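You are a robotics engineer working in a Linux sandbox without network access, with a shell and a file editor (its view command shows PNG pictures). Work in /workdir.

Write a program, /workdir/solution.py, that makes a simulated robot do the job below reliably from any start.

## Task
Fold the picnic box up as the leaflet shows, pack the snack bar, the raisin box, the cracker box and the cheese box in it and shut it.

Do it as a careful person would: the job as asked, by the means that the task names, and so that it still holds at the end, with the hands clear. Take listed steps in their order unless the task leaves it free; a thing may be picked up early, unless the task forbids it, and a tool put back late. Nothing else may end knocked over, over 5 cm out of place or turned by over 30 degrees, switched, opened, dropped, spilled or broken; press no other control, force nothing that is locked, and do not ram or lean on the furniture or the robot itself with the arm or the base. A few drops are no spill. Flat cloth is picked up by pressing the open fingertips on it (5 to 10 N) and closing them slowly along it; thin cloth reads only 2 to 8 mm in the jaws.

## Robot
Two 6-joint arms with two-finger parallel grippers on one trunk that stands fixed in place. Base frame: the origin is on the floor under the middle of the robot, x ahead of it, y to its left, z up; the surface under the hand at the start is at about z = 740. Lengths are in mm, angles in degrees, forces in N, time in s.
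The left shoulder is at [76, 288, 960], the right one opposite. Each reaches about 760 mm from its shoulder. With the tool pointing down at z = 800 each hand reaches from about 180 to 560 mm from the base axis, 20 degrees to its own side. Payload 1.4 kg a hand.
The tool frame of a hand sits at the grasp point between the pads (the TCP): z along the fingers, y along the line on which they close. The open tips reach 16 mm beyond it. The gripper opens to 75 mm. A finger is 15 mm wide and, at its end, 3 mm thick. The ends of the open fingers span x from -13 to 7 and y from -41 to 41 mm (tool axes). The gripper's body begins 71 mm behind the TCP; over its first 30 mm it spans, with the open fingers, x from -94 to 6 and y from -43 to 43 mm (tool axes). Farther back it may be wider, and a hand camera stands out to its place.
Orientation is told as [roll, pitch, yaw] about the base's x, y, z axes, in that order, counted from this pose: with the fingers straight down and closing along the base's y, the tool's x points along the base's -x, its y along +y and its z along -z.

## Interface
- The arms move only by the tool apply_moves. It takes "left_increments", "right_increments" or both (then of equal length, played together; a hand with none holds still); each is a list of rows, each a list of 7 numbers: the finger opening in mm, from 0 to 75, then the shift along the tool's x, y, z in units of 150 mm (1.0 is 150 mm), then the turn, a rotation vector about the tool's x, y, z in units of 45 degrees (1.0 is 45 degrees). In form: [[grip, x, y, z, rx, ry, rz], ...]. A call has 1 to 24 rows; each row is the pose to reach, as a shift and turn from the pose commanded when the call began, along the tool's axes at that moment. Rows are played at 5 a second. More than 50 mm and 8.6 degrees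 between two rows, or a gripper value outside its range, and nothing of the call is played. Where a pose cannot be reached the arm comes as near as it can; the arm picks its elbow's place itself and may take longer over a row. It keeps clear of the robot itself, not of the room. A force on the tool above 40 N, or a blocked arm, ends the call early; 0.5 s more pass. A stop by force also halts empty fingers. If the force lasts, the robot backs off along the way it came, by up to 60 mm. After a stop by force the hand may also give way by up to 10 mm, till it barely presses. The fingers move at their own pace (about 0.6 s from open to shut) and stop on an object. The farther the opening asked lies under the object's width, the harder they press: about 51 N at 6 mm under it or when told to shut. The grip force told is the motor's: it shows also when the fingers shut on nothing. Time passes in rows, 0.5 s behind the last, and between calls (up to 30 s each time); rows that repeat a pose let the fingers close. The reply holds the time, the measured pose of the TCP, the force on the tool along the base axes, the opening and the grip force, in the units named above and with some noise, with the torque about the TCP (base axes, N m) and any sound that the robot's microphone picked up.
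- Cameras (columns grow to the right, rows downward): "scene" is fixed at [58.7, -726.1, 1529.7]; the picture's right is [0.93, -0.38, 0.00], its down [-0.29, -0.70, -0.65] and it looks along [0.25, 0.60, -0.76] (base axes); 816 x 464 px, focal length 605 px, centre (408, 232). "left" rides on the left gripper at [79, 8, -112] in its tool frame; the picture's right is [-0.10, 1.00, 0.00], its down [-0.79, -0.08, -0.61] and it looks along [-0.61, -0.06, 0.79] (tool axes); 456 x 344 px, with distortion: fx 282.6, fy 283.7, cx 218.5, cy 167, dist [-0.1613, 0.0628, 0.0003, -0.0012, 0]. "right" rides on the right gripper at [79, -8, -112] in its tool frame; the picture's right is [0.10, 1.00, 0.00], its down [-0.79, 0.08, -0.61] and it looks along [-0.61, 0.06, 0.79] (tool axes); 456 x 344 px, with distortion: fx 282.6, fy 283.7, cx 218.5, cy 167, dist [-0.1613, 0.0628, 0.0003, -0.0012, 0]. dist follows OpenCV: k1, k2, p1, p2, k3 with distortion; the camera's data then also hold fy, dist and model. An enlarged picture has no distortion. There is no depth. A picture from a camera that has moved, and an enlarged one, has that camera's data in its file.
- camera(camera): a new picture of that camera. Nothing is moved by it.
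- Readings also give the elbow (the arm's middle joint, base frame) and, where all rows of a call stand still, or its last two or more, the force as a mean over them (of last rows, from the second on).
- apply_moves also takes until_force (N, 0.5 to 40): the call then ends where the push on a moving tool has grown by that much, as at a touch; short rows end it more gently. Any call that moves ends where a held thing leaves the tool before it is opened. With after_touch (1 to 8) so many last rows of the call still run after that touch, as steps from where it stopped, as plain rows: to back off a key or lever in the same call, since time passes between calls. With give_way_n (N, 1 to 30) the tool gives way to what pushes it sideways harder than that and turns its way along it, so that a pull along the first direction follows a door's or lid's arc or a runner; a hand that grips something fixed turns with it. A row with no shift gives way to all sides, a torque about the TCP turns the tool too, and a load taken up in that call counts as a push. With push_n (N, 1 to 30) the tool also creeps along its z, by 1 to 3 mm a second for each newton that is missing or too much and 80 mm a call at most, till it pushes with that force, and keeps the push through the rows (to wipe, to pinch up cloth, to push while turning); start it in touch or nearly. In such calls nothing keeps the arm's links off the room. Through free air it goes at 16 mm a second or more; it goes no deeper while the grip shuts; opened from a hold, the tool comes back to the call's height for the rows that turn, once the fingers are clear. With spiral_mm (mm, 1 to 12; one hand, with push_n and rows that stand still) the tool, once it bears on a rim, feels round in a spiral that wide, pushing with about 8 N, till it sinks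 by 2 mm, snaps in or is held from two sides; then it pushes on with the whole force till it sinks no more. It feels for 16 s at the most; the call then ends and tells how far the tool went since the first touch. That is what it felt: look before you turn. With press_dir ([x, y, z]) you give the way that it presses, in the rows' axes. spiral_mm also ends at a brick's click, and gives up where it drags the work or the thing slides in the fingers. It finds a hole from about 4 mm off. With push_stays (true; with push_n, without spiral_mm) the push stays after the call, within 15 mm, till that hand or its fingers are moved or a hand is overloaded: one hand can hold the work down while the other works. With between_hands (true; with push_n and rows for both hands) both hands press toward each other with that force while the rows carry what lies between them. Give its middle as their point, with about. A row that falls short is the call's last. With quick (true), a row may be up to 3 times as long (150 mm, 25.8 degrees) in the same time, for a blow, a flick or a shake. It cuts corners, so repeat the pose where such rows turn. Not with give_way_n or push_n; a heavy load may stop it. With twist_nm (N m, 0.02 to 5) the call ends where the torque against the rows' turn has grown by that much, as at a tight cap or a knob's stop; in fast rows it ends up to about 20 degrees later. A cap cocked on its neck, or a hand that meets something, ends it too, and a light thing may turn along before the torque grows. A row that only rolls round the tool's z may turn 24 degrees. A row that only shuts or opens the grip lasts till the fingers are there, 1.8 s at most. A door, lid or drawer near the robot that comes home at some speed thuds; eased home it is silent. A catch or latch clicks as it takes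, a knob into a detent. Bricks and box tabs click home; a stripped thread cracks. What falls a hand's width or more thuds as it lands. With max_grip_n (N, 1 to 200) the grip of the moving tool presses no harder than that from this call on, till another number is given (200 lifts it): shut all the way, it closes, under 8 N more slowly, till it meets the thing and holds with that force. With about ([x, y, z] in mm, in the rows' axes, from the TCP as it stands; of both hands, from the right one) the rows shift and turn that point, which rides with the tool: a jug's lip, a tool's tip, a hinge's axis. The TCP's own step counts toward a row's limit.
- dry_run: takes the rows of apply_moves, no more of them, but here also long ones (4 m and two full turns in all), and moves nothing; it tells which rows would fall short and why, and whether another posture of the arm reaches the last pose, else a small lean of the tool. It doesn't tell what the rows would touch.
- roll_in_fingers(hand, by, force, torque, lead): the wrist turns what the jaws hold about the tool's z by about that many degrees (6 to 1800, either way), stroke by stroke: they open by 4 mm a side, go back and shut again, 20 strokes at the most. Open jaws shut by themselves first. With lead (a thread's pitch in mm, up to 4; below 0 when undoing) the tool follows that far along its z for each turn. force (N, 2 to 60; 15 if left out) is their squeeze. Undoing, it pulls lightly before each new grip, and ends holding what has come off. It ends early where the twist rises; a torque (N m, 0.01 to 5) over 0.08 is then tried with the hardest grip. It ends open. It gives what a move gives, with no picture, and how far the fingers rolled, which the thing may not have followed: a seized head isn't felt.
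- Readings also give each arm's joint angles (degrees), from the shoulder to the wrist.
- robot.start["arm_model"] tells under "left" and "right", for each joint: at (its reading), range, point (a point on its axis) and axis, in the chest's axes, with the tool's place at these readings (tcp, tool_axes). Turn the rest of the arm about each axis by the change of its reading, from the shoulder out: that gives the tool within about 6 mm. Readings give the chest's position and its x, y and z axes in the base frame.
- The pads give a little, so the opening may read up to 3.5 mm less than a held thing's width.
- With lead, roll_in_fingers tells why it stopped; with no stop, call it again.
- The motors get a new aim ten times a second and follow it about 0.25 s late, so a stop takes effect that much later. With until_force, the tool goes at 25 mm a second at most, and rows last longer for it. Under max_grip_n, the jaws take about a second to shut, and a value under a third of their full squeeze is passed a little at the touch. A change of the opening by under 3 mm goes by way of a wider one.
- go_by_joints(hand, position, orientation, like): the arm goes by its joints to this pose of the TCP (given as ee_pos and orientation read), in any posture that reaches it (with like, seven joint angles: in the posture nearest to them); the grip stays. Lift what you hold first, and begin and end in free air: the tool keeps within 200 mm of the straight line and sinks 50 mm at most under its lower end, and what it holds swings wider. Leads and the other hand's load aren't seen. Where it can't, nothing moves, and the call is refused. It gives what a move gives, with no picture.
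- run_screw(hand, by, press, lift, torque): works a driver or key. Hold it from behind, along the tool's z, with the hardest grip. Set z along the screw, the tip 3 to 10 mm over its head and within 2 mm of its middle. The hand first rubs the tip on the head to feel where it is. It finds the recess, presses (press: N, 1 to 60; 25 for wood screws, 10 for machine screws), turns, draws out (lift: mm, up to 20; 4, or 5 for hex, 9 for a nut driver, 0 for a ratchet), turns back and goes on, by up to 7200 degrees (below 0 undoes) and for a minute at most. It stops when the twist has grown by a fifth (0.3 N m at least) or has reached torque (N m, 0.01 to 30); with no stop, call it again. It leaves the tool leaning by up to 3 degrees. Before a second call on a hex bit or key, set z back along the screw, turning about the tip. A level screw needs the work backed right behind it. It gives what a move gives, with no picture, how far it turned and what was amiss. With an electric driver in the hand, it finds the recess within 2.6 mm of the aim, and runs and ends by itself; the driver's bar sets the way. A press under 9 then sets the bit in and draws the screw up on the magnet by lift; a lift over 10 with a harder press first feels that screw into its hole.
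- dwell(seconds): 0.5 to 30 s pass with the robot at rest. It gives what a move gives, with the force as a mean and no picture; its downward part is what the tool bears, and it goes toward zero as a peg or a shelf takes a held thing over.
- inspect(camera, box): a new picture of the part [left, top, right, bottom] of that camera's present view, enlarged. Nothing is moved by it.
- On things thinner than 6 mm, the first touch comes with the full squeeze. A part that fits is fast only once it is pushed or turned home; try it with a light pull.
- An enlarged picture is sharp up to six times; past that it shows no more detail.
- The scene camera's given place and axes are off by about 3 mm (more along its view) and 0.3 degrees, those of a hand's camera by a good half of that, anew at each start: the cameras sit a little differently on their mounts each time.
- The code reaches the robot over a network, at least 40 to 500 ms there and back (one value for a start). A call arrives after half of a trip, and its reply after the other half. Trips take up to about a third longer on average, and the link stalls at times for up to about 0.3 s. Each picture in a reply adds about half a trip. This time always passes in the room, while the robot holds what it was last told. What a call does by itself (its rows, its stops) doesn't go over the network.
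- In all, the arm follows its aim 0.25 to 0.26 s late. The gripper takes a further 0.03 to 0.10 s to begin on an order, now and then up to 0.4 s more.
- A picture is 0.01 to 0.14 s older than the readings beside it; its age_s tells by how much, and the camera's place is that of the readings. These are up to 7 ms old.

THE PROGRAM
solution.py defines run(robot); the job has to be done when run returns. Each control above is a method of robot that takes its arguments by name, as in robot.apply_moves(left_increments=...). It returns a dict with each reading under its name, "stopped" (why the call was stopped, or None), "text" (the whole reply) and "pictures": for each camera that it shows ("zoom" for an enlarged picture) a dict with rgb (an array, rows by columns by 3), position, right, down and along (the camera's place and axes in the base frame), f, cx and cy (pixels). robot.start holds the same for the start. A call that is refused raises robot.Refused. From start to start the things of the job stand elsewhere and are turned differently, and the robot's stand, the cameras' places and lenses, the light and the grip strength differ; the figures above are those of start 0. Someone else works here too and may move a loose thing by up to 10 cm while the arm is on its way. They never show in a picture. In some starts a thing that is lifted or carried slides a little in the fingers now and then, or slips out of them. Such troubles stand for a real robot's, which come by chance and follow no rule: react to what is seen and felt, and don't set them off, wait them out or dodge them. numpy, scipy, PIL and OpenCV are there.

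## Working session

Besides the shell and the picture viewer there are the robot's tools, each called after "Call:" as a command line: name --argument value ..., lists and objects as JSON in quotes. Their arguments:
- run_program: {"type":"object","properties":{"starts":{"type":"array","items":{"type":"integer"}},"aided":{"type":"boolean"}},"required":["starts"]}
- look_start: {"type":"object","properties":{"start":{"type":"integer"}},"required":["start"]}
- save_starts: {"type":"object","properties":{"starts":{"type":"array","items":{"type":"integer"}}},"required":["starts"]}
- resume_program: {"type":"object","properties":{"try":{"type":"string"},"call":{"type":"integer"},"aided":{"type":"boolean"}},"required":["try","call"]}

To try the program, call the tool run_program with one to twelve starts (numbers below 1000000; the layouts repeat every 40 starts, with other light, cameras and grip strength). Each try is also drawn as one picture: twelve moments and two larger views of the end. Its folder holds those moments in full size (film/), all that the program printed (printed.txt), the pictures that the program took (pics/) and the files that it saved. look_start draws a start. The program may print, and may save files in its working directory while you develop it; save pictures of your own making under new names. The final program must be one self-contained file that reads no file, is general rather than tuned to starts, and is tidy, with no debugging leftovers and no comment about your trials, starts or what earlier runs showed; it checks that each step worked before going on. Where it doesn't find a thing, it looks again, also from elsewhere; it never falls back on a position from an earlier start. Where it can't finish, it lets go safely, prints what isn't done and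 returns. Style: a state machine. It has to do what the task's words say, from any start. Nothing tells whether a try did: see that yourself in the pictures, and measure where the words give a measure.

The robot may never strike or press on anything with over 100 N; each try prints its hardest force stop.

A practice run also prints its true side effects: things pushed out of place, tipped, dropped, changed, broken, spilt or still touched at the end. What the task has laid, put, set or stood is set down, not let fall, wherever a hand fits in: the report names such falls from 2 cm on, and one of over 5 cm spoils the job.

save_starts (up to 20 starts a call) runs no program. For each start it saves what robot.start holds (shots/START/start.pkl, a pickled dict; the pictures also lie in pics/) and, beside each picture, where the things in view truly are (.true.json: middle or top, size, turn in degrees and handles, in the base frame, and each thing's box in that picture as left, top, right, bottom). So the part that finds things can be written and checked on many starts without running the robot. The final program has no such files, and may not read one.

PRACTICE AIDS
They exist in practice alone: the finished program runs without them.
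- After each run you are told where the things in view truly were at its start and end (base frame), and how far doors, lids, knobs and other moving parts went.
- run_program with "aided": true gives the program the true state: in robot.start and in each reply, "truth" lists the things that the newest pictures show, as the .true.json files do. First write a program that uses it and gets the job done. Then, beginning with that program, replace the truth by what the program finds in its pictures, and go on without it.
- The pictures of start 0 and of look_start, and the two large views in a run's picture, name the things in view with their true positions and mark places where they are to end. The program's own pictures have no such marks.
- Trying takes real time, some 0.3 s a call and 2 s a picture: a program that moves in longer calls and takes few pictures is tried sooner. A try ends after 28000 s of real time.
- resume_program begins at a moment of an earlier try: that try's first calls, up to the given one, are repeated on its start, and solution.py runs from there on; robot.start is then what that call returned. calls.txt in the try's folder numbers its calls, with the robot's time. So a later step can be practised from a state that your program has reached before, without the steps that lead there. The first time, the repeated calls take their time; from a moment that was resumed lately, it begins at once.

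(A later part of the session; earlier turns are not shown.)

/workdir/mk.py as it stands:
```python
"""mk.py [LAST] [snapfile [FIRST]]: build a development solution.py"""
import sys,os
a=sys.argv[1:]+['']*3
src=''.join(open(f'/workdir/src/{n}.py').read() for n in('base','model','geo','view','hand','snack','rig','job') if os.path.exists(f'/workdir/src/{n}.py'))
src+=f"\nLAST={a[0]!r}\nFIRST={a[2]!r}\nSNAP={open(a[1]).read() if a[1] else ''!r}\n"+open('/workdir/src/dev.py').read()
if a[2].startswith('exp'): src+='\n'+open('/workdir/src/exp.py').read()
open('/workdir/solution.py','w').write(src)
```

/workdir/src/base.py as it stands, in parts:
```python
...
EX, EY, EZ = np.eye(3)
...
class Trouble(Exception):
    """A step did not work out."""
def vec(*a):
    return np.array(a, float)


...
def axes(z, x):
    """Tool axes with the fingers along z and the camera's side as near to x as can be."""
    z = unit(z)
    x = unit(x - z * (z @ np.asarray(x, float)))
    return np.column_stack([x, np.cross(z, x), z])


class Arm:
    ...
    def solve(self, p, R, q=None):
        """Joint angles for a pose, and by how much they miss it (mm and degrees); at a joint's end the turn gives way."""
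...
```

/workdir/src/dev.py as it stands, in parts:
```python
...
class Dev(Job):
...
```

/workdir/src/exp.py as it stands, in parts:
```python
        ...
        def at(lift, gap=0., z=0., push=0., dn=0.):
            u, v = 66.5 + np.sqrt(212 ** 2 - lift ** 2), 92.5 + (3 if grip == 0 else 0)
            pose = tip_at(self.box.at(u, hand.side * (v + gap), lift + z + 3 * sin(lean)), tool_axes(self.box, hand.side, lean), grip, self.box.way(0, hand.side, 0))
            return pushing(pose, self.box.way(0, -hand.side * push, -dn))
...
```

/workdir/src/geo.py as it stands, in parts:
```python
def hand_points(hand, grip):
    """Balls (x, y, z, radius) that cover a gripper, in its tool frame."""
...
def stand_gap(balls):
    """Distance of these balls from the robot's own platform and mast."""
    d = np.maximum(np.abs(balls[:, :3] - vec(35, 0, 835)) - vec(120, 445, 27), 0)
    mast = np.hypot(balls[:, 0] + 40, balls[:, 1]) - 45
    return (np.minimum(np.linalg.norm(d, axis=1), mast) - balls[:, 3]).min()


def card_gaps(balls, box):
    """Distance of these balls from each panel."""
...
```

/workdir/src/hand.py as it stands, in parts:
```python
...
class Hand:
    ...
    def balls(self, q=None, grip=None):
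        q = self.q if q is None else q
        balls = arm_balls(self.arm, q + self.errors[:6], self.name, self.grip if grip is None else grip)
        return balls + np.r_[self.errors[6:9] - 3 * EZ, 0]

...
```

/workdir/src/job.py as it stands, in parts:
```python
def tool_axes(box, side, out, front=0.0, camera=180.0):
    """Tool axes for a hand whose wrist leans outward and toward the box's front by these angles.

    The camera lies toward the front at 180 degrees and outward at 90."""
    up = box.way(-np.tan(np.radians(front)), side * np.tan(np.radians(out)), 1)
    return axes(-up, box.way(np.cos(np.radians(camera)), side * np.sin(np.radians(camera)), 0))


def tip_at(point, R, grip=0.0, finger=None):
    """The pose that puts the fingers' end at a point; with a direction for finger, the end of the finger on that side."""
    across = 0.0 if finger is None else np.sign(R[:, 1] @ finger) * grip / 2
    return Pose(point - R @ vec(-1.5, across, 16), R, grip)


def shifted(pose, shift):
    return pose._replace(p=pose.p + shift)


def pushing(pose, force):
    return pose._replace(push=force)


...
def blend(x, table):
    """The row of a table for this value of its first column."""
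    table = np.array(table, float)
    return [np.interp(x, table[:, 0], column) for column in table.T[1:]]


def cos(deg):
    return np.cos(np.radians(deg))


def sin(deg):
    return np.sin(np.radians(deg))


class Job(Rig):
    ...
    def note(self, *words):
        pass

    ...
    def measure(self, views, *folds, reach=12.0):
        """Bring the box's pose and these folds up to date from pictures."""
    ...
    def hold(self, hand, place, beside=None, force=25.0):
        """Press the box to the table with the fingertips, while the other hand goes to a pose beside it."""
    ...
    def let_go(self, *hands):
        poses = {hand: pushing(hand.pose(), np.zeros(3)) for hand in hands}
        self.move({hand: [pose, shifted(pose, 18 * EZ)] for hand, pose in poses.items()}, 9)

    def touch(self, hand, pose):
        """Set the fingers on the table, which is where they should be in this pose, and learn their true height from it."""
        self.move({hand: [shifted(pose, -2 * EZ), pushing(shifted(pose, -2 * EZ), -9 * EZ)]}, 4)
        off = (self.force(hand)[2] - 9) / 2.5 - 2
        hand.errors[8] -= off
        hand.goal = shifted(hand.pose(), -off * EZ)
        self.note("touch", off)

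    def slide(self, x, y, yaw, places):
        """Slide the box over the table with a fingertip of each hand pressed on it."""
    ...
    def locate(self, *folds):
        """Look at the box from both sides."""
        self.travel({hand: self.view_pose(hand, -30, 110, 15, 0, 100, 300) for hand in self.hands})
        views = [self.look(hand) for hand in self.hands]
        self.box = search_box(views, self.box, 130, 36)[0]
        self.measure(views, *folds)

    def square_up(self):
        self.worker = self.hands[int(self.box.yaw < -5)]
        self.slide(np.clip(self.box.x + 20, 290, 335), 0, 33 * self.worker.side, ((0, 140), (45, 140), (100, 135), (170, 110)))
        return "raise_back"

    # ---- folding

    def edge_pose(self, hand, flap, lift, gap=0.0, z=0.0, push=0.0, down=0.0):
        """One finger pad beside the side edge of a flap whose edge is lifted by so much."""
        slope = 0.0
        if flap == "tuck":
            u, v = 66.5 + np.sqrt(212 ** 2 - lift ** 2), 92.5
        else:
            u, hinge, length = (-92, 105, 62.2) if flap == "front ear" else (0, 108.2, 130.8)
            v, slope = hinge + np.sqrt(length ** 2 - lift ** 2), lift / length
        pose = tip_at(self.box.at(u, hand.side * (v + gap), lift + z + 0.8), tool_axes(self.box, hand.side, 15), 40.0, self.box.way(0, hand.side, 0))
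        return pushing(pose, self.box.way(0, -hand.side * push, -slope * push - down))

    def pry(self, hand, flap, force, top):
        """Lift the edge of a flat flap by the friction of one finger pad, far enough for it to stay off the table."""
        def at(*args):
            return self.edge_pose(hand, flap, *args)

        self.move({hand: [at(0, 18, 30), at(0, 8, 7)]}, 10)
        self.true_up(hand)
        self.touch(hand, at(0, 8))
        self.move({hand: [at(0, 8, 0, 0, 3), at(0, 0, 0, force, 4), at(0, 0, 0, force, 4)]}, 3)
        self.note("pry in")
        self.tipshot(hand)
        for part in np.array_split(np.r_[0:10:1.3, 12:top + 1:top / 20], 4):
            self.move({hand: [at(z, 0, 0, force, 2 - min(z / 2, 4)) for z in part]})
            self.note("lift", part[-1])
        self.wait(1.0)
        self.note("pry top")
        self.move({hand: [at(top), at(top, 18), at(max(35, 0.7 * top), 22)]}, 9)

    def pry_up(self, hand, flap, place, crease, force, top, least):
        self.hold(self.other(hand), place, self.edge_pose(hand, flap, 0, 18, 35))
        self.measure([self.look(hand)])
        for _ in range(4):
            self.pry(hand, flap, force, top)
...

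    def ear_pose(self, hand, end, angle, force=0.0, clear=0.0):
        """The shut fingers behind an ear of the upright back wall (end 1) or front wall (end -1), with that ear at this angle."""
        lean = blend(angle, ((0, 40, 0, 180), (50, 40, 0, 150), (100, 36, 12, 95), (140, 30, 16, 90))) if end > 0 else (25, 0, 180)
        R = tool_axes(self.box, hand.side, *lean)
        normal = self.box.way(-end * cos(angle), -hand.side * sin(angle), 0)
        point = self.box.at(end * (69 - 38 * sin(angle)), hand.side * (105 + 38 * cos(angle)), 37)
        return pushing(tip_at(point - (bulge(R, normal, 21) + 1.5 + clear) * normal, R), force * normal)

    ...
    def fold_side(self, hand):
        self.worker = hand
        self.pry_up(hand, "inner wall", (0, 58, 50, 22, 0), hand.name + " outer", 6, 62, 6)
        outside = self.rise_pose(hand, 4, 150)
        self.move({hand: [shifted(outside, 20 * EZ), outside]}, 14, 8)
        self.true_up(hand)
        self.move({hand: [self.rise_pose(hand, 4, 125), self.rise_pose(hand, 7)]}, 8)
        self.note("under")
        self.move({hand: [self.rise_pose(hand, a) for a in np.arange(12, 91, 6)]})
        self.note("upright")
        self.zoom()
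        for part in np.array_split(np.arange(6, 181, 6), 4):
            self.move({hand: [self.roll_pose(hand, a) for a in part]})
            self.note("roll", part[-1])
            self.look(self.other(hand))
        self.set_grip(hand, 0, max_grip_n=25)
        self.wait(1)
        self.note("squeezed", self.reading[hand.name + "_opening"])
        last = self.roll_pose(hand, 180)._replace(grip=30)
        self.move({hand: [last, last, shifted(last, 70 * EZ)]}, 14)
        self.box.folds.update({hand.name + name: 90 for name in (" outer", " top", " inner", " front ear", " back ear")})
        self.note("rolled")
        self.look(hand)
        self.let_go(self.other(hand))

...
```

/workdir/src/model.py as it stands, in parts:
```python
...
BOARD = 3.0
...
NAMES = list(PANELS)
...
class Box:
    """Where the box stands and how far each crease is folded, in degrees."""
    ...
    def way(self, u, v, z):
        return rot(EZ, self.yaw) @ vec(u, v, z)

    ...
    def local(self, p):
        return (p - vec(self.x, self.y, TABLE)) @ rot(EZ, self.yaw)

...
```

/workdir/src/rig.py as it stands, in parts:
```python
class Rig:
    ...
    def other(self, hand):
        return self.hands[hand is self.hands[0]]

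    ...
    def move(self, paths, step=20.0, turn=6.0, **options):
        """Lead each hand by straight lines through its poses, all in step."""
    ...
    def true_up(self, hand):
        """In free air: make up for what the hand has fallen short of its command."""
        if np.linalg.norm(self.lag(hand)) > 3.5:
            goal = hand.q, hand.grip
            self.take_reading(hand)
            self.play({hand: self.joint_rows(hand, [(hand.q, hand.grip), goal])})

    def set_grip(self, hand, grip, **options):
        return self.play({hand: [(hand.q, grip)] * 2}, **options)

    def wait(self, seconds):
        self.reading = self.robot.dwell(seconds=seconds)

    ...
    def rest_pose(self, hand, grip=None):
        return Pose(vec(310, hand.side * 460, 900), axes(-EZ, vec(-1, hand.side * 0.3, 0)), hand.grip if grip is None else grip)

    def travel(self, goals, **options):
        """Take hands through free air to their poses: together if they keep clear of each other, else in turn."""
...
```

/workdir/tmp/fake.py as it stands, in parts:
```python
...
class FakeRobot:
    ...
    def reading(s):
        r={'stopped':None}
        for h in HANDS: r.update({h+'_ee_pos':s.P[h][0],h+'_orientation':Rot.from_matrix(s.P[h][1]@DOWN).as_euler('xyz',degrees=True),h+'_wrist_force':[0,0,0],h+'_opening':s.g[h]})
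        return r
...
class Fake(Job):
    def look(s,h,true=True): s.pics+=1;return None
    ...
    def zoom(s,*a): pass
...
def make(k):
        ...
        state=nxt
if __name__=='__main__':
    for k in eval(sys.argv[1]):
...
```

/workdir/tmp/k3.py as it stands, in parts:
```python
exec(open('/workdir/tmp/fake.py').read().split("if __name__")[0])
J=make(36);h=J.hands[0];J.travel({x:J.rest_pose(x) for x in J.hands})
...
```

```bash
cd /workdir; cat > tmp/k4.py <<'E'
exec(open('/workdir/tmp/fake.py').read().split("if __name__")[0])
J=make(36);h=J.hands[0];J.travel({x:J.rest_pose(x) for x in J.hands})
def pose(end,a,f,psi,sg,s=34,r=44):
    B=J.box;radial=B.way(end*cos(a),0,sin(a));n=B.way(-end*sin(a),0,cos(a));o=cos(f)*B.way(0,1,0)+sin(f)*n
    R=axes(-(cos(psi)*o+sin(psi)*radial),sg*(cos(psi)*radial-sin(psi)*o))
    return tip_at(B.at(end*66.5,105,1.5)+r*radial+s*o,R,3)
hp=hand_points('left',3)
def margin(end,a,f,psi,sg):
    P=pose(end,a,f,psi,sg);name='back' if end>0 else 'front';J.box.folds={name:a,'left '+name+' ear':f}
    if end<0: J.box.folds['back']=83
    z=((hp[:,:3]@P.R.T+P.p)[:,2]-hp[:,3])[:19].min()-740
    if z<0: return -99,'t'
    for q0 in(h.arm.q0,h.arm.q0+vec(0,0,0,0,-60,80),h.arm.q0+vec(0,0,0,0,-60,-80)):
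        q,m=h.arm.solve(P.p,P.R,q0)
        if m<1: break
    else: return -99,'.'
    b=h.balls(q,3);g=card_gaps(b,J.box);g[NAMES.index('left '+name+' ear')]=99
    L=np.minimum(q-h.arm.lo,h.arm.hi-q);L[2]-=25
    return min((z-6,'t'),((b[:17,2]-b[:17,3]).min()-750,'T'),(stand_gap(b[4:])-40,'s'),(g.min()+6,'c'),(L.min(),'j%d'%L.argmin()))
for cfg in eval(sys.argv[1]):
    end,x,y,yaw=cfg;J.box=Box(x,y,yaw);sg=-end
    print(cfg)
    for psi in(27,33,39,45):
        out=[]
        for a,F in ((0,(35,45,55,65)),(45,(10,25,40,55)),(90,(-10,5,20)),(115,(-30,-20,-10,0)),(137,(-40,-30,-20,-10,0))):
            m,f=max((margin(end,a,f,psi,sg),f) for f in F);out.append(f'{m[0]:4.0f}{m[1]:2s} f{f:3d}')
        print('  ',psi,' | '.join(out))
E
(python3 tmp/k4.py "[(1,x,y,w) for x in(300,380) for y in (-60,0,60) for w in(10,25)]" > tmp/o1.txt &
python3 tmp/k4.py "[(-1,x,y,w) for x in(440,) for y in (-60,0,60) for w in(-25,-12,0,12)]" > tmp/o2.txt; wait); cat tmp/o1.txt tmp/o2.txt
```

```text
(1, 300, -60, 10)
   27   26j3 f 55 |   17j2 f 55 |    6t  f-10 |   12j2 f-30 |    0j2 f-40
   33   13j3 f 55 |   24j2 f 55 |    4c  f-10 |    7c  f-30 |   -2j2 f-40
   39    0j3 f 55 |   15c  f 55 |    2c  f-10 |   -1c  f-30 |   -3j2 f-40
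   45  -99t  f 45 |    5c  f 55 |   -0c  f-10 |   -5c  f-30 |   -4j2 f-40
(1, 300, -60, 25)
   27   36c  f 65 |    2j2 f 10 |  -13j2 f-10 |  -10j2 f-30 |  -17s  f-40
   33   31c  f 65 |    6c  f 10 |  -10j2 f-10 |   -9j2 f-30 |  -21s  f-40
   39   20c  f 65 |    5c  f 40 |   -6j2 f-10 |   -7j2 f-30 |  -24s  f-40
   45    9t  f 65 |    5c  f 55 |   -2j2 f-10 |   -5c  f-30 |  -26s  f-40
(1, 300, 0, 10)
   27   21j3 f 55 |   16c  f 25 |    6t  f-10 |    2j2 f-20 |  -11j2 f-30
   33   10j3 f 55 |   20j2 f 55 |    4c  f-10 |    7c  f-30 |   -6j2 f-40
   39  -99t  f 35 |   15c  f 55 |    2c  f-10 |   -1c  f-30 |   -9j2 f-40
   45  -99t  f 45 |    5c  f 55 |   -1c  f-10 |   -5c  f-30 |  -11j2 f-40
(1, 300, 0, 25)
   27   36c  f 65 |    7j2 f 10 |  -11j2 f-10 |  -10j2 f-30 |  -19j2 f-40
   33   30j3 f 65 |    6c  f 10 |   -9j2 f-10 |  -11j2 f-30 |  -21s  f-40
   39   20c  f 65 |    5c  f 40 |   -7j2 f-10 |  -11j2 f-30 |  -24s  f-40
   45    9t  f 65 |    5c  f 55 |   -4j2 f-10 |  -11j2 f-30 |  -26s  f-40
(1, 300, 60, 10)
   27   16j3 f 55 |   17j2 f 40 |    4j5 f-10 |   -2j2 f-10 |  -21j2 f-10
   33    5j3 f 65 |   19j2 f 55 |    4c  f-10 |    0j5 f-20 |  -20j2 f-20
   39  -99t  f 35 |   15c  f 55 |    4j2 f  5 |   -4c  f-20 |  -17j2 f-30
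   45  -99t  f 45 |    5c  f 55 |   -1c  f-10 |   -5c  f-30 |  -14j2 f-40
(1, 300, 60, 25)
   27   33j3 f 65 |   14t  f 10 |   -1j2 f-10 |   -4j2 f-30 |  -18j2 f-40
   33   24j3 f 65 |    6c  f 10 |   -2j2 f-10 |   -8j2 f-30 |  -22j2 f-40
   39   15j3 f 65 |    5c  f 40 |   -2j2 f-10 |  -10j2 f-30 |  -24j2 f-40
   45    6j3 f 65 |    5c  f 55 |   -1j2 f-10 |  -12j2 f-30 |  -26s  f-40
(1, 380, -60, 10)
   27  -99.  f 65 |   35c  f 55 |    6t  f  5 |   15c  f-20 |   10j2 f-30
   33  -99.  f 65 |   25c  f 55 |    7c  f  5 |    7c  f-30 |   10j5 f-40
   39  -99t  f 35 |   15c  f 55 |    5c  f  5 |    3c  f-10 |    5c  f-40
   45  -99t  f 45 |    5c  f 55 |   -1c  f-10 |   -0c  f-10 |   -3c  f-40
(1, 380, -60, 25)
   27   32t  f 55 |   21j2 f 55 |    6t  f-10 |    9j2 f-30 |    3j2 f-40
   33   21t  f 55 |   25c  f 55 |    4c  f-10 |    7c  f-30 |    3j2 f-40
   39    9j3 f 55 |   15c  f 55 |    3j2 f  5 |   -1c  f-30 |    3j2 f-40
   45  -99t  f 45 |    5c  f 55 |   -1c  f-10 |   -1j2 f-10 |   -3c  f-40
(1, 380, 0, 10)
   27  -99.  f 65 |   33j2 f 55 |    6t  f  5 |   13j5 f-20 |    2j5 f-30
   33  -99.  f 65 |   25c  f 55 |    7c  f  5 |    5j5 f-30 |    5j2 f-30
   39  -99t  f 35 |   15c  f 55 |    5c  f  5 |    3c  f-10 |    4j5 f-40
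   45  -99t  f 45 |    5c  f 55 |   -1c  f-10 |   -0c  f-10 |   -3c  f-40
(1, 380, 0, 25)
   27   29j3 f 55 |   16j2 f 55 |    6t  f-10 |    9j2 f-30 |   -1j2 f-40
   33   17j3 f 55 |   23j2 f 55 |    4c  f-10 |    7c  f-30 |   -2j2 f-40
   39    3j3 f 55 |   15c  f 55 |    2c  f-10 |   -1c  f-30 |   -3j2 f-40
   45  -99t  f 45 |    5c  f 55 |   -1c  f-10 |   -5c  f-30 |   -3j2 f-40
(1, 380, 60, 10)
   27  -99.  f 65 |   32j2 f 55 |    6t  f  5 |   10j5 f-10 |   -4j2 f-10
   33  -99.  f 65 |   25c  f 55 |    7c  f  5 |    5c  f-10 |   -1j2 f-20
   39  -99t  f 35 |   15c  f 55 |    5c  f  5 |    3c  f-10 |   -2c  f-30
   45  -99t  f 45 |    5c  f 55 |   -1c  f-10 |   -0c  f-10 |   -5c  f-30
(1, 380, 60, 25)
   27   21j3 f 55 |   16j2 f 40 |    6t  f-10 |    6j5 f-30 |   -0j2 f-40
   33    9j3 f 55 |   22j2 f 55 |    4c  f-10 |    7c  f-30 |   -4j2 f-40
   39  -99t  f 35 |   15c  f 55 |    2j2 f  5 |   -1c  f-30 |   -6j2 f-40
   45  -99t  f 45 |    5c  f 55 |   -1c  f-10 |   -5c  f-30 |   -8j2 f-40
(-1, 440, -60, -25)
   27   26j2 f 45 |   19t  f 25 |   -1t  f-10 |    6t  f-20 |    0j5 f-30
   33   21j2 f 35 |   29t  f 25 |   12t  f-10 |   18t  f-20 |    0j5 f-30
   39   14j2 f 35 |   37c  f 25 |   22c  f-10 |   20j5 f-20 |    1j5 f-30
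   45    8t  f 35 |   37c  f 25 |   33c  f-10 |   19j5 f-20 |  -99.  f  0
(-1, 440, -60, -12)
   27   10j2 f 65 |   37c  f 40 |   -1t  f  5 |   -6t  f-10 |  -99t  f  0
   33    4j2 f 65 |   37c  f 40 |   12t  f-10 |    6t  f-10 |   -2t  f-10
   39   -1j2 f 65 |   37c  f 40 |   20c  f  5 |   17j5 f-10 |    0j5 f-20
   45   -6j2 f 65 |   36c  f 55 |   31c  f  5 |   16j5 f-10 |    1j5 f-20
(-1, 440, -60, 0)
   27  -14s  f 35 |   35c  f 55 |   -1t  f  5 |  -99t  f  0 |  -99t  f  0
   33  -20s  f 35 |   36c  f 55 |    9c  f  5 |   -6t  f  0 |  -99t  f  0
   39  -24s  f 45 |   36c  f 55 |   19j5 f  5 |    6t  f  0 |    0j5 f-10
   45  -27s  f 55 |   31j2 f 55 |   29c  f 20 |   13j5 f  0 |    1j5 f-10
(-1, 440, -60, 12)
   27  -43s  f 65 |   29c  f 55 |   -5c  f 20 |  -99t  f  0 |  -99t  f  0
   33  -49s  f 65 |   28j2 f 55 |    4c  f 20 |  -99.  f  0 |  -99t  f  0
   39  -43s  f 45 |   24j2 f 55 |   16c  f 20 |  -99.  f  0 |  -99t  f  0
   45  -35s  f 45 |   21j2 f 55 |   17j5 f 20 |  -99.  f  0 |  -99.  f  0
(-1, 440, 0, -25)
   27   28j2 f 45 |   14j3 f 25 |   -1t  f-10 |   18t  f-30 |    9j5 f-30
   33   22t  f 35 |   27j3 f 25 |   12t  f-10 |   18j5 f-30 |    7j3 f-30
   39   16t  f 35 |   37c  f 25 |   22c  f-10 |   17j5 f-30 |    1j3 f-30
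   45    8t  f 35 |   37c  f 25 |   32j3 f-10 |   15j5 f-30 |  -99.  f  0
(-1, 440, 0, -12)
   27    8j2 f 35 |   34j3 f 40 |   -1t  f  5 |    6t  f-20 |    9j5 f-20
   33    1j2 f 35 |   37c  f 40 |   12t  f-10 |   15j5 f-20 |    9j5 f-20
   39   -5j2 f 35 |   37c  f 40 |   22c  f-10 |   18t  f-10 |    9j5 f-20
   45   -9j2 f 35 |   36c  f 55 |   31c  f  5 |   23j3 f-10 |    5j3 f-20
(-1, 440, 0, 0)
   27  -14s  f 35 |   36c  f 55 |   -1t  f  5 |   -6t  f-10 |  -99t  f  0
   33  -18s  f 35 |   36c  f 55 |   11j2 f-10 |    6t  f-10 |   -2t  f-10
   39  -24s  f 45 |   33j2 f 55 |   20c  f  5 |   11j5 f-10 |    7t  f-10
   45  -27s  f 55 |   27j2 f 55 |   30j2 f  5 |   18t  f  0 |   11j5 f-10
(-1, 440, 0, 12)
   27  -43s  f 65 |   30j2 f 55 |   -1t  f  5 |  -99t  f  0 |  -99t  f  0
   33  -49s  f 65 |   25j2 f 55 |    9j2 f  5 |   -6t  f  0 |  -99t  f  0
   39  -44s  f 45 |   20j2 f 55 |   16c  f 20 |    6t  f  0 |  -99t  f  0
   45  -41s  f 55 |   16j2 f 55 |   27j2 f 20 |    7j5 f  0 |   -5t  f  0
(-1, 440, 60, -25)
   27   34j2 f 45 |    4j3 f 25 |   -1t  f-10 |   18t  f-30 |    5j5 f-40
   33   26j2 f 45 |   16j3 f 25 |   11j3 f-10 |   26j3 f-30 |    5j5 f-40
   39   19j2 f 45 |   28j3 f 25 |   18j3 f-10 |   24j3 f-30 |    5j5 f-40
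   45   11j2 f 45 |   37c  f 25 |   23j3 f-10 |   23j3 f-30 |    4j5 f-40
(-1, 440, 60, -12)
   27   15j2 f 35 |   25j3 f 40 |   -1t  f-10 |   14j5 f-30 |    9t  f-20
   33    7j2 f 35 |   35j3 f 40 |   12t  f-10 |   18t  f-20 |    8j3 f-20
   39    0j2 f 35 |   37c  f 40 |   22c  f-10 |   26j5 f-20 |    5j5 f-30
   45   -6j2 f 35 |   36c  f 55 |   33c  f-10 |   24j5 f-20 |    5j5 f-30
(-1, 440, 60, 0)
   27  -14s  f 35 |   37c  f 40 |   -1t  f  5 |    6t  f-20 |    6j5 f-20
   33  -18s  f 35 |   36c  f 55 |   12t  f-10 |   11j5 f-20 |    7j5 f-20
   39  -24s  f 45 |   33j2 f 55 |   20c  f  5 |   18t  f-10 |    7t  f-10
   45  -25s  f 45 |   26j2 f 55 |   31c  f  5 |   24j5 f-10 |    7j3 f-10
(-1, 440, 60, 12)
   27  -43s  f 65 |   30j2 f 55 |   -1t  f  5 |   -6t  f-10 |  -99t  f  0
   33  -49s  f 65 |   24j2 f 55 |    9c  f  5 |    6t  f-10 |   -2t  f-10
   39  -54s  f 65 |   18j2 f 55 |   16c  f 20 |    7j5 f-10 |    7t  f-10
   45  -48s  f 65 |   13j2 f 55 |   29c  f 20 |   18t  f  0 |    8j5 f-10
```

```bash
cd /workdir; cp src/job.py tmp/job_old1.py; python3 - <<'E'
s=open('src/job.py').read()
a=s.index('    def square_up(self):'); b=s.index('    def ear_pose(self')
new='''    def square_up(self):
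        self.worker = self.hands[int(self.box.yaw < 0)]
        self.slide(np.clip(self.box.x + 15, 300, 345), -40 * self.worker.side, 18 * self.worker.side, ((0, 140), (45, 140), (100, 135), (170, 110)))
        return "raise_back"

    # ---- folding

    def edge_pose(self, hand, flap, lift, gap=0.0, z=0.0, push=0.0, down=0.0):
        """One finger pad beside the side edge of a flap whose edge is lifted by so much."""
        u, hinge, length = {"front ear": (-92, 105, 62.2), "back ear": (90, 105, 62.2), "outer": (0, 108.2, 130.8)}[flap]
        v = hinge + np.sqrt(length ** 2 - lift ** 2)
        pose = tip_at(self.box.at(u, hand.side * (v + gap), lift + z + 0.8), tool_axes(self.box, hand.side, 15), 40.0, self.box.way(0, hand.side, 0))
        return pushing(pose, self.box.way(0, -hand.side * push, -lift / length * push - down))

    def pry(self, hand, flap, force, top):
        """Lift the edge of a flat flap by the friction of one finger pad, far enough for it to stay off the table."""
        def at(*args):
            return self.edge_pose(hand, flap, *args)

        self.move({hand: [at(0, 18, 30), at(0, 8, 7)]}, 10)
        self.true_up(hand)
        self.touch(hand, at(0, 8))
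        self.move({hand: [at(0, 8, 0, 0, 3), at(0, 0, 0, force, 4), at(0, 0, 0, force, 4)]}, 3)
        self.note("pry in")
        self.move({hand: [at(z, 0, 0, force, 2 - min(z / 2, 4)) for z in np.r_[0:10:1.3, 12:top + 1:top / 18]]})
        self.wait(1.0)
        self.note("pry top")
        self.move({hand: [at(top), at(top, 18), at(max(35, 0.7 * top), 22)]}, 9)

    def pry_up(self, hand, flap, place, force, top, least):
        crease = hand.name + " " + flap
        self.hold(self.other(hand), place, self.edge_pose(hand, flap, 0, 18, 35))
        self.measure([self.look(hand)])
        for _ in range(4):
            self.pry(hand, flap, force, top)
            self.box.folds[crease] = 1.5 * least
            self.measure([self.look(hand)], crease)
            if self.box.folds[crease] > least:
                return
        raise Trouble("the %s does not come off the table" % crease)

    def twist_pose(self, hand, end, angle, grip=0.0, push=0.0, box=None):
        """The fingers on an ear of the back wall (end 1) or the front wall (end -1), with that wall at this angle."""
        box = box or self.box
        slant, (fold,) = (31, blend(angle, ((0, 55), (40, 46), (90, 0), (115, -21), (140, -33)))) if end > 0 else (35, blend(angle, ((0, 42), (40, 36), (90, -4), (115, -17), (140, -25))))
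        radial, normal = box.way(end * cos(angle), 0, sin(angle)), box.way(-end * sin(angle), 0, cos(angle))
        along = cos(fold) * box.way(0, hand.side, 0) + sin(fold) * normal
        R = axes(-cos(slant) * along - sin(slant) * radial, -end * radial)
        return pushing(tip_at(box.at(end * 66.5, hand.side * 105, BOARD / 2) + 42 * radial + 35 * along, R, grip), push * normal)

    def pinch_ear(self, hand, end):
        """Get one finger under a pried ear, and take the ear between the pads."""
        pose = self.twist_pose(hand, end, 0)
        tip = self.box.local(pose.p + pose.R @ vec(-1.5, 0, 16))

        def lower_finger(out, z, grip):
            return tip_at(self.box.at(tip[0], tip[1] + hand.side * out, z), pose.R, grip, -EZ)

        self.travel({hand: lower_finger(62, 26, 70)})
        self.move({hand: [lower_finger(56, 8, 70)]}, 8)
        self.true_up(hand)
        self.move({hand: [lower_finger(20, 7, 70), lower_finger(10, 14, 45), lower_finger(3, tip[2] - 3, 16), pose._replace(grip=8)]}, 8)
        self.note("astride")
        self.set_grip(hand, 0)
        self.note("pinched", self.reading[hand.name + "_opening"])

    def twist(self, hand, end, first, last, goal=None, push=0.0, lift=0.0):
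        """Turn a wall by its ear from one angle to another, and take the box along to a goal."""
        start, goal = vec(self.box.x, self.box.y, self.box.yaw), goal or (self.box.x, self.box.y, self.box.yaw)
        path = []
        for k in np.linspace(0, 1, 9)[1:]:
            self.box = Box(*(start + (goal - start) * k), self.box.folds)
            path.append(shifted(self.twist_pose(hand, end, first + (last - first) * k, 0, push), lift * EZ))
        self.box.folds["back" if end > 0 else "front"] = last
        self.move({hand: path}, 12, 5)
        self.note("twist", last, self.reading[hand.name + "_opening"], self.reading[hand.name + "_wrist_torque"])

    def leave_ear(self, hand, end):
        pose = self.twist_pose(hand, end, 84, 30)
        self.set_grip(hand, 30)
        self.move({hand: [shifted(pose, -45 * pose.R[:, 2]), shifted(pose, -45 * pose.R[:, 2] + 30 * EZ)]})
        self.note("left")

    def raise_back(self):
        self.pry_up(self.worker, "back ear", (5, 5, 60, 18, 0), 9, 38, 11)
        return "crease_back"

    def crease_back(self):
        hand, holder = self.worker, self.other(self.worker)
        self.pinch_ear(hand, 1)
        self.twist(hand, 1, 0, 30, push=3)
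        self.twist(hand, 1, 30, 60, push=3)
        self.twist(hand, 1, 60, 88, push=2)
        self.zoom()
        self.let_go(holder)
        self.travel({holder: self.rest_pose(holder)})
        self.twist(hand, 1, 88, 100, (375, -60 * hand.side, 12 * hand.side))
        self.twist(hand, 1, 100, 122)
        self.twist(hand, 1, 122, 143)
        self.zoom()
        self.wait(4)
        self.twist(hand, 1, 143, 84)
        self.twist(hand, 1, 84, 84, (440, 0, 18 * hand.side), lift=3)
        self.leave_ear(hand, 1)
        self.worker = holder
        self.locate("back", "lid", hand.name + " back ear")
        return "raise_front"

    def raise_front(self):
        self.pry_up(self.worker, "front ear", (5, 25, 50, 22, 5), 9, 38, 11)
        return "crease_front"

    def crease_front(self):
        hand, holder = self.worker, self.other(self.worker)
        self.pinch_ear(hand, -1)
        for first, last in ((0, 30), (30, 60), (60, 100), (100, 143)):
            self.twist(hand, -1, first, last, push=3)
        self.zoom()
        self.wait(4)
        self.twist(hand, -1, 143, 84)
        self.let_go(holder)
        self.travel({holder: self.rest_pose(holder)})
        self.twist(hand, -1, 84, 84, (412, 0, 0), lift=3)
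        self.leave_ear(hand, -1)
        self.locate("front", "back", "lid", hand.name + " front ear")
        return "first_ears"

'''
s=s[:a]+new+s[b:]
s=s.replace('self.pry_up(hand, "inner wall", (0, 58, 50, 22, 0), hand.name + " outer", 6, 62, 6)','self.pry_up(hand, "outer", (0, 58, 50, 22, 0), 6, 62, 6)')
open('src/job.py','w').write(s)
E
python3 tmp/fake.py "[36,2,35]" square_up first_ears; cat tmp/f2.py
```

```text
36 418 38 -3
  square_up      t  14 cpu  1 stand/arm/table/leaf [ 75 118  70 500] lim [129  72  49   6  72  31] miss 0.0 
  raise_back     t  22 cpu  1 stand/arm/table/leaf [112  71  69 500] lim [132  76  53  38  69  48] miss 0.0 
import sys
exec(open('/workdir/tmp/fake.py').read().split("if __name__")[0])
J=make(int(sys.argv[1]))
def play(rows,**o):
    J.low=np.full(4,999.);J.lim=np.full(6,999.)
    r=Fake.play(J,rows,**o)
    import traceback
    st=[f.name+':'+str(f.lineno) for f in traceback.extract_stack()[:-1] if f.filename=='<string>'][-3:]
    h=list(rows)[0];p=h.pose()
    print([x.name[0] for x in rows],len(list(rows.values())[0]),J.box.local(p.p+p.R@vec(-1.5,0,16)).round(),J.low.round(),J.lim.round()[2:4],round(J.miss,1),st[-2:]);J.miss=0
    return r
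J.play=play
s=sys.argv[2]
ORDER='square_up raise_back crease_back move_out raise_front crease_front move_in first_ears second_ears first_side second_side'.split()
J.play=lambda rows,**o:Fake.play(J,rows,**o)
go(J,'square_up',s,False)
J.play=play
while s not in('done',sys.argv[3] if len(sys.argv)>3 else ''): print('==',s);s=getattr(J,s)()Traceback (most recent call last):
  File "/workdir/tmp/fake.py", line 61, in <module>
    J=make(k);print(k,round(J.box.x),round(J.box.y),round(J.box.yaw));go(J,sys.argv[2],sys.argv[3] if len(sys.argv)>3 else 'done',len(eval(sys.argv[1]))<4)
                                                                      ~~^^^^^^^^^^^^^^^^^^^^^^^^^^^^^^^^^^^^^^^^^^^^^^^^^^^^^^^^^^^^^^^^^^^^^^^^^^^^^^^^^^^
  File "/workdir/tmp/fake.py", line 54, in go
    try: nxt=getattr(J,state)()
             ~~~~~~~~~~~~~~~~^^
  File "<string>", line 1010, in crease_back
  File "<string>", line 995, in twist
KeyError: 'right_wrist_torque'
```

```bash
cd /workdir; sed -i "s/h+'_wrist_force':\[0,0,0\]/h+'_wrist_force':[0,0,0],h+'_wrist_torque':[0,0,0]/" tmp/fake.py; sed -i "s/^ORDER=.*//" tmp/f2.py; python3 tmp/fake.py "[36,2,35]" square_up first_ears; python3 tmp/f2.py 36 crease_back first_ears
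```

```text
36 418 38 -3
  square_up      t  14 cpu  1 stand/arm/table/leaf [ 75 118  70 500] lim [129  72  49   6  72  31] miss 0.0 
  raise_back     t  22 cpu  1 stand/arm/table/leaf [112  71  69 500] lim [132  76  53  38  69  48] miss 0.0 
  crease_back    t  44 cpu  2 stand/arm/table/leaf [102 104  19 500] lim [123  51  26  18  30  18] miss 0.0 
  raise_front    t  19 cpu  1 stand/arm/table/leaf [159  86  61 500] lim [135  70  63  32  65  62] miss 0.0 
  crease_front   t  45 cpu  2 stand/arm/table/leaf [ 89 126  18 500] lim [119  50  33   7  31   7] miss 0.0 
2 272 -73 16
  square_up      t  13 cpu  2 stand/arm/table/leaf [ 75  93  79 500] lim [124  85  38   7  73  30] miss 0.0 
  raise_back     t  22 cpu  1 stand/arm/table/leaf [ 74  69  70 500] lim [127  82  44  39  70  53] miss 0.0 
  crease_back    t  45 cpu  2 stand/arm/table/leaf [ 57 101  19 500] lim [123  60  15  28  31  18] miss 0.0 
  raise_front    t  19 cpu  1 stand/arm/table/leaf [159  86  61 500] lim [135  70  63  32  65  62] miss 0.0 
  crease_front   t  45 cpu  2 stand/arm/table/leaf [ 89 126  18 500] lim [119  50  33   7  31   7] miss 0.0 
35 447 -13 3
  square_up      t  16 cpu  1 stand/arm/table/leaf [ 76 118  69 500] lim [118  69  49  11  73  31] miss 0.0 
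  raise_back     t  22 cpu  1 stand/arm/table/leaf [112  71  69 500] lim [132  76  53  38  69  48] miss 0.0 
  crease_back    t  44 cpu  2 stand/arm/table/leaf [102 103  19 500] lim [123  51  26  18  30  18] miss 0.0 
  raise_front    t  19 cpu  1 stand/arm/table/leaf [158  86  61 500] lim [135  70  63  32  65  62] miss 0.0 
  crease_front   t  45 cpu  2 stand/arm/table/leaf [ 89 126  18 500] lim [119  50  33   7  31   7] miss 0.0 
== crease_back
['r'] 5 [ 108. -158.   46.] [144. 111.  50. 500.] [68. 18.] 0.0 ['pinch_ear:978', 'travel:726']
['r'] 3 [ 108. -152.   28.] [199. 125.  32. 500.] [67. 19.] 0.0 ['pinch_ear:979', 'move:636']
['r'] 8 [ 108. -125.   30.] [201. 104.  31. 500.] [62. 20.] 0.0 ['pinch_ear:981', 'move:636']
['r'] 2 [ 108. -125.   30.] [207. 132.  34. 500.] [63. 20.] 0 ['pinch_ear:983', 'set_grip:660']
['r'] 8 [  85. -126.   49.] [143. 113.  46. 500.] [67. 26.] 0.0 ['twist:994', 'move:636']
['r'] 13 [  65. -134.   47.] [102. 104.  55. 500.] [34. 68.] 0.0 ['twist:994', 'move:636']
['r'] 8 [  60. -140.   43.] [107. 109.  19. 500.] [26. 54.] 0.0 ['twist:994', 'move:636']
['l'] 6 [ 5.  5. 20.] [121. 111.  69. 500.] [66. 56.] 0.0 ['let_go:877', 'move:636']
['l'] 16 [-162.  389.  144.] [140. 147. 123. 500.] [61. 28.] 0 ['crease_back:1015', 'travel:726']
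['r'] 8 [  64. -140.   44.] [127. 476.  20. 500.] [28. 56.] 0.0 ['twist:994', 'move:636']
['r'] 8 [  56. -137.   45.] [161. 454.  30. 500.] [40. 73.] 0.0 ['twist:994', 'move:636']
['r'] 8 [  44. -134.   42.] [125. 426.  66. 500.] [30. 63.] 0.0 ['twist:994', 'move:636']
['r'] 16 [  68. -140.   44.] [126. 428.  21. 500.] [30. 63.] 0.0 ['twist:994', 'move:636']
['r'] 8 [  68. -140.   47.] [182. 496.  25. 500.] [44. 69.] 0.0 ['twist:994', 'move:636']
['r'] 2 [  68. -140.   47.] [214. 537.  25. 500.] [52. 77.] 0 ['leave_ear:999', 'set_grip:660']
['r'] 5 [  66. -178.   97.] [216. 542.  32. 500.] [51. 77.] 0.0 ['leave_ear:1000', 'move:636']
['l', 'r'] 8 [-96. 154. 138.] [167. 271.  94. 500.] [55. 28.] 0 ['locate:28', 'travel:726']
== raise_front
['r', 'l'] 6 [  5. -25.  19.] [179. 117.  90. 500.] [63. 32.] 0 ['hold:869', 'travel:726']
['r'] 7 [ -9. -45. -14.] [212. 127.  64. 500.] [77. 65.] 0.0 ['hold:872', 'move:636']
['r'] 2 [-19. -58. -24.] [207. 127.  61. 500.] [77. 64.] 0.0 ['hold:873', 'move:636']
['l'] 4 [-92. 156.  13.] [169. 126.  94. 500.] [79. 40.] 0.0 ['pry:939', 'move:636']
['l'] 1 [-92. 156.   6.] [167. 129.  80. 500.] [78. 46.] 0.0 ['touch:27', 'move:636']
['l'] 6 [-94. 126.   8.] [159. 111.  77. 500.] [77. 46.] 0.0 ['pry:942', 'move:636']
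['l'] 21 [-94. 113.  46.] [159.  86.  78. 500.] [78. 40.] 0.0 ['pry:944', 'move:636']
['l'] 7 [-92. 159.  41.] [161.  89. 115. 500.] [79. 39.] 0.0 ['pry:947', 'move:636']
== crease_front
['l'] 9 [-109.  170.   52.] [103. 131.  63. 500.] [39. 46.] 0 ['pinch_ear:978', 'travel:726']
['l'] 3 [-109.  164.   34.] [101. 159.  45. 500.] [38. 71.] 0.0 ['pinch_ear:979', 'move:636']
['l'] 8 [-109.  131.   25.] [ 89. 126.  39. 500.] [33. 59.] 0.0 ['pinch_ear:981', 'move:636']
['l'] 2 [-109.  131.   25.] [ 91. 158.  36. 500.] [33. 59.] 0 ['pinch_ear:983', 'set_grip:660']
['l'] 8 [-87. 131.  46.] [ 96. 146.  49. 500.] [37. 66.] 0.0 ['twist:994', 'move:636']
['l'] 8 [-71. 137.  48.] [151. 144.  36. 500.] [68. 33.] 0.0 ['twist:994', 'move:636']
['l'] 16 [-59. 141.  45.] [213. 149.  18. 500.] [79. 28.] 0.0 ['twist:994', 'move:636']
['l'] 16 [-39. 138.  35.] [213. 147.  20. 500.] [63.  7.] 0.0 ['twist:994', 'move:636']
['l'] 16 [-70. 140.  43.] [214. 146.  19. 500.] [64.  7.] 0.0 ['twist:994', 'move:636']
['r'] 6 [  5. -25.  22.] [208. 147.  62. 500.] [77. 65.] 0.0 ['let_go:877', 'move:636']
['r'] 16 [  20. -477.  144.] [160. 192. 123. 500.] [63. 21.] 0 ['crease_front:1041', 'travel:726']
['l'] 8 [-70. 140.  46.] [152. 522.  18. 500.] [45. 34.] 0.0 ['twist:994', 'move:636']
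['l'] 2 [-70. 140.  46.] [140. 514.  18. 500.] [40. 80.] 0 ['leave_ear:999', 'set_grip:660']
['l'] 5 [-73. 177.  99.] [137. 524.  25. 500.] [41. 55.] 0.0 ['leave_ear:1000', 'move:636']
['l', 'r'] 21 [-43. 176. 138.] [109. 215.  73. 500.] [45. 28.] 0 ['locate:28', 'travel:726']
```

```bash
cd /workdir; python3 mk.py first_ears runs/026_start36/snap_raise_back_27.txt square_up
```

```text
(no output)
```

Call:
resume_program --try "026_start36" --call 27 --aided true

```text
start 36: the program ran to its end; ended at 118 s after 47 calls; force stops 0; side effects: picnic is still touched; picture: runs/040_start36/film.png
truly, at the start (base frame, mm): picnic box middle [418.0, 38.0, 741.0], turned -93.0 degrees; snack bar middle [623.0, 368.0, 750.0], turned 67.0 degrees; picnic box inside top [422.0, 38.0, 743.0], turned -93.0 degrees; raisin box middle [390.0, 379.0, 768.0], turned -180.0 degrees; cracker box middle [508.0, -349.0, 768.0], turned -51.0 degrees; cheese box middle [389.0, -328.0, 765.0], turned 152.0 degrees; picnic box left outer wall middle [425.0, 178.0, 741.0], turned to 0.0 degrees (shut 90.0, open 0.0); picnic box left wall top middle [427.0, 212.0, 741.0], turned to 0.0 degrees (shut 90.0, open 0.0); picnic box left front ear middle [328.0, 177.0, 741.0], turned to -0.0 degrees (shut 90.0, open 0.0); picnic box left inner wall middle [429.0, 247.0, 741.0], turned to 0.0 degrees (shut 90.0, open 0.0); picnic box left back ear middle [522.0, 168.0, 741.0], turned to 0.0 degrees (shut 90.0, open 0.0); picnic box front wall middle [321.0, 43.0, 741.0], turned to 0.0 degrees (shut 90.0, open 0.0); picnic box right front ear middle [315.0, -92.0, 741.0], turned to -0.0 degrees (shut 90.0, open 0.0); picnic box back wall middle [516.0,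 33.0, 741.0], turned to -0.0 degrees (shut 90.0, open 0.0); picnic box right outer wall middle [411.0, -102.0, 741.0], turned to 0.0 degrees (shut 90.0, open 0.0); picnic box right wall top middle [409.0, -137.0, 741.0], turned to 0.0 degrees (shut 90.0, open 0.0)
truly, at the end (base frame, mm): picnic box middle [358.0, 45.0, 741.0], turned -105.0 degrees; snack bar middle [623.0, 368.0, 750.0], turned 67.0 degrees; picnic box inside top [362.0, 44.0, 743.0], turned -105.0 degrees; cracker box middle [508.0, -349.0, 768.0], turned -51.0 degrees; cheese box middle [389.0, -328.0, 765.0], turned 152.0 degrees; picnic box right back ear middle [417.0, -110.0, 744.0], turned to 4.2 degrees (shut 90.0, open 0.0); picnic box back wall middle [453.0, 19.0, 741.0], turned to 0.0 degrees (shut 90.0, open 0.0); picnic box front wall middle [264.0, 70.0, 742.0], turned to 0.1 degrees (shut 90.0, open 0.0); picnic box right wall top middle [313.0, -124.0, 742.0], turned to 1.0 degrees (shut 90.0, open 0.0); picnic box right outer wall middle [322.0, -90.0, 742.0], turned to 0.1 degrees (shut 90.0, open 0.0); picnic box right inner wall middle [304.0, -157.0, 742.0], turned to -0.0 degrees (shut 90.0, open 0.0); picnic box left outer wall middle [395.0, 180.0, 742.0], turned to 0.0 degrees (shut 90.0, open 0.0); picnic box right lid wing middle [517.0, -122.0, 742.0], turned to 0.0 degrees (shut 90.0, open 0.0); picnic box left back ear middle [487.0, 150.0, 742.0], turned to 0.0 degrees (shut 90.0, open 0.0); picnic box left front ear middle [300.0, 200.0, 742.0], turned to 0.0 degrees (shut 90.0, open 0.0); picnic box left wall top middle [404.0, 214.0, 742.0], turned to 0.5 degrees (shut 90.0, open 0.0)
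truly, parts that move: picnic box left outer wall turns from 90 (shut) to 0 (open) degrees: 0 at the start, -0.1 to 0.1 on the way, 0 at the end; picnic box left wall top turns from 90 (shut) to 0 (open) degrees: 0 at the start, 0 to 0.6 on the way, 0.5 at the end; picnic box left front ear turns from 90 (shut) to 0 (open) degrees: -0 at the start, -0 to -0 on the way, 0 at the end; picnic box left inner wall turns from 90 (shut) to 0 (open) degrees: 0 at the start, 0 to 0 on the way, -0 at the end; picnic box left back ear turns from 90 (shut) to 0 (open) degrees: 0 at the start, 0 to 0 on the way, 0 at the end; picnic box front wall turns from 90 (shut) to 0 (open) degrees: 0 at the start, 0 to 0.1 on the way, 0.1 at the end; picnic box right front ear turns from 90 (shut) to 0 (open) degrees: -0 at the start, -0 to 0.1 on the way, 0.1 at the end; picnic box back wall turns from 90 (shut) to 0 (open) degrees: -0 at the start, -0 to -0 on the way, 0 at the end
== square_up 27 t 25.5
29 pressed tip [1, -141, 3] d [1, -1, 1] a 0 F [2, 0, 16] H 15 | 418 38 -3 
30 slid tip [-96, -130, 2] d [12, 1, 0] a 3 F [9, -1, 17] H 18 | 369 44 -12 
34 measure 282 est 364.3 38.8 -12.8 {} sd [0.3, 0.3, 0.1] | 367 44 -13 
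36 pressed tip [-1, -141, 3] d [-1, -1, 1] a 0 F [-1, 0, 18] H 14 | 367 44 -13 
37 slid tip [-20, -144, 2] d [12, -1, 0] a 3 F [9, -1, 16] H 17 | 360 45 -15 
41 measure 299 est 355.7 39.4 -15.2 {} sd [0.3, 0.3, 0.1] | 358 45 -15 
== raise_back 41 t 52.7
46 measure 102 est 356.7 38.3 -15.0 {} sd [1.0, 0.4, 0.3] | 358 45 -15 
48 touch -1.1 tip [91, -157, 6] d [1, -1, 1] a 0 F [4, 0, 11] H 23 | 358 45 -15 
49 pry in tip [91, -143, 6] d [1, 5, 0] a 1 F [-3, -7, 3] H 24 | 358 45 -15 
51 pry top tip [93, -115, 48] d [3, 20, 5] a 4 F [0, 0, 0] H 24 | 358 45 -15 
53 measure 102 est 357.2 38.2 -15.0 {'RBE': 1} sd [1.0, 0.5, 0.3, 0.6] | 358 45 -15 
55 touch 1.6 tip [90, -158, 3] d [0, -2, 1] a 0 F [-1, -1, 17] H 24 | 358 45 -15 
56 pry in tip [90, -143, 6] d [0, 4, 0] a 0 F [3, -3, -2] H 24 | 358 45 -15 
58 pry top tip [92, -114, 48] d [2, 21, 4] a 4 F [0, 0, 0] H 24 | 358 45 -15 
60 measure 103 est 357.3 38.2 -15.0 {'RBE': 1} sd [1.0, 0.5, 0.3, 0.6] | 358 45 -15 
62 touch 0.5 tip [90, -158, 3] d [0, -2, 0] a 0 F [3, 0, 15] H 23 | 358 45 -15 
63 pry in tip [91, -143, 6] d [1, 4, 0] a 1 F [-3, -6, 0] H 23 | 358 45 -15 
65 pry top tip [93, -115, 48] d [3, 20, 5] a 4 F [0, 0, -1] H 24 | 358 45 -15 
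67 measure 102 est 357.2 38.4 -15.0 {'RBE': 1} sd [1.0, 0.5, 0.3, 0.6] | 358 45 -15 
69 touch -0.8 tip [90, -158, 4] d [0, -2, 0] a 0 F [1, 0, 12] H 23 | 358 45 -15 
70 pry in tip [90, -143, 6] d [0, 5, 0] a 0 F [-3, -6, 1] H 24 | 358 45 -15 
72 pry top tip [93, -116, 46] d [3, 19, 3] a 4 F [1, 0, -2] H 24 | 358 45 -15 RBE4
74 measure 103 est 357.2 38.4 -15.0 {'RBE': 5} sd [1.0, 0.5, 0.3, 0.6] | 358 45 -15 RBE4
TROUBLE the right back ear does not come off the table
```

```bash
cd /workdir; cat > src/exp.py <<'E'
def edge(self, hand, flap, lean, lift, gap=0.0, z=0.0, push=0.0, down=0.0):
    u, hinge, length = {"front ear": (-92, 105, 62.2), "back ear": (90, 105, 62.2), "outer": (0, 108.2, 130.8)}[flap]
    v = hinge + np.sqrt(length ** 2 - lift ** 2)
    pose = tip_at(self.box.at(u, hand.side * (v + gap), lift + z + 0.8), tool_axes(self.box, hand.side, lean), 40.0, self.box.way(0, hand.side, 0))
    return pushing(pose, self.box.way(0, -hand.side * push, -lift / length * push - down))
def pry2(self, hand, flap, lean, force, down, dz, top, touch=True):
    at = lambda *a: edge(self, hand, flap, lean, *a)
    self.move({hand: [at(0, 18, 30), at(0, 8, 7)]}, 10)
    self.true_up(hand)
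    if touch: self.touch(hand, at(0, 8))
    self.move({hand: [at(0, 8, 0, 0, 4), at(0, 0, 0, 7, 5), at(0, 0, 0, 7, 5), at(0, 0, 0, force, down), at(0, 0, 0, force, down)]}, 3)
    self.note("in", lean, force, down, dz)
    self.move({hand: [at(0, 0, 0, force, d) for d in np.arange(down - 3, 1, -3)] + [at(z, 0, 0, force, 0) for z in np.arange(dz, 8, dz)]})
    self.note("8")
    self.move({hand: [at(z, 0, 0, force, -1) for z in np.arange(8, 16, dz)]})
    self.note("16")
    self.move({hand: [at(z, 0, 0, force, -1) for z in np.arange(16, top + 1, 2 * dz)]})
    self.note("top")
    self.move({hand: [at(top), at(top, 18), at(max(35, 0.7 * top), 22)]}, 9)
    self.look(hand); self.note("rest")
def exp(self):
    for hand, vs in ((self.hands[0], (("back ear", 15, 9, 13, 1.3), ("front ear", 15, 12, 14, 1.3))), (self.hands[1], (("back ear", 6, 10, 14, 1.3), ("front ear", 15, 10, 14, 2.7)))):
        self.worker = hand
        self.hold(self.other(hand), (0, 5, 60, 18, 0), self.edge_pose(hand, "back ear", 0, 18, 35))
        for v in vs:
            self.travel({hand: self.edge_pose(hand, v[0], 0, 18, 35)})
            self.measure([self.look(hand)])
            pry2(self, hand, *v, 34)
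        self.let_go(self.other(hand))
    return 'done'
Dev.exp = exp
E
python3 mk.py done runs/026_start36/snap_raise_back_27.txt exp
```

```text
(no output)
```

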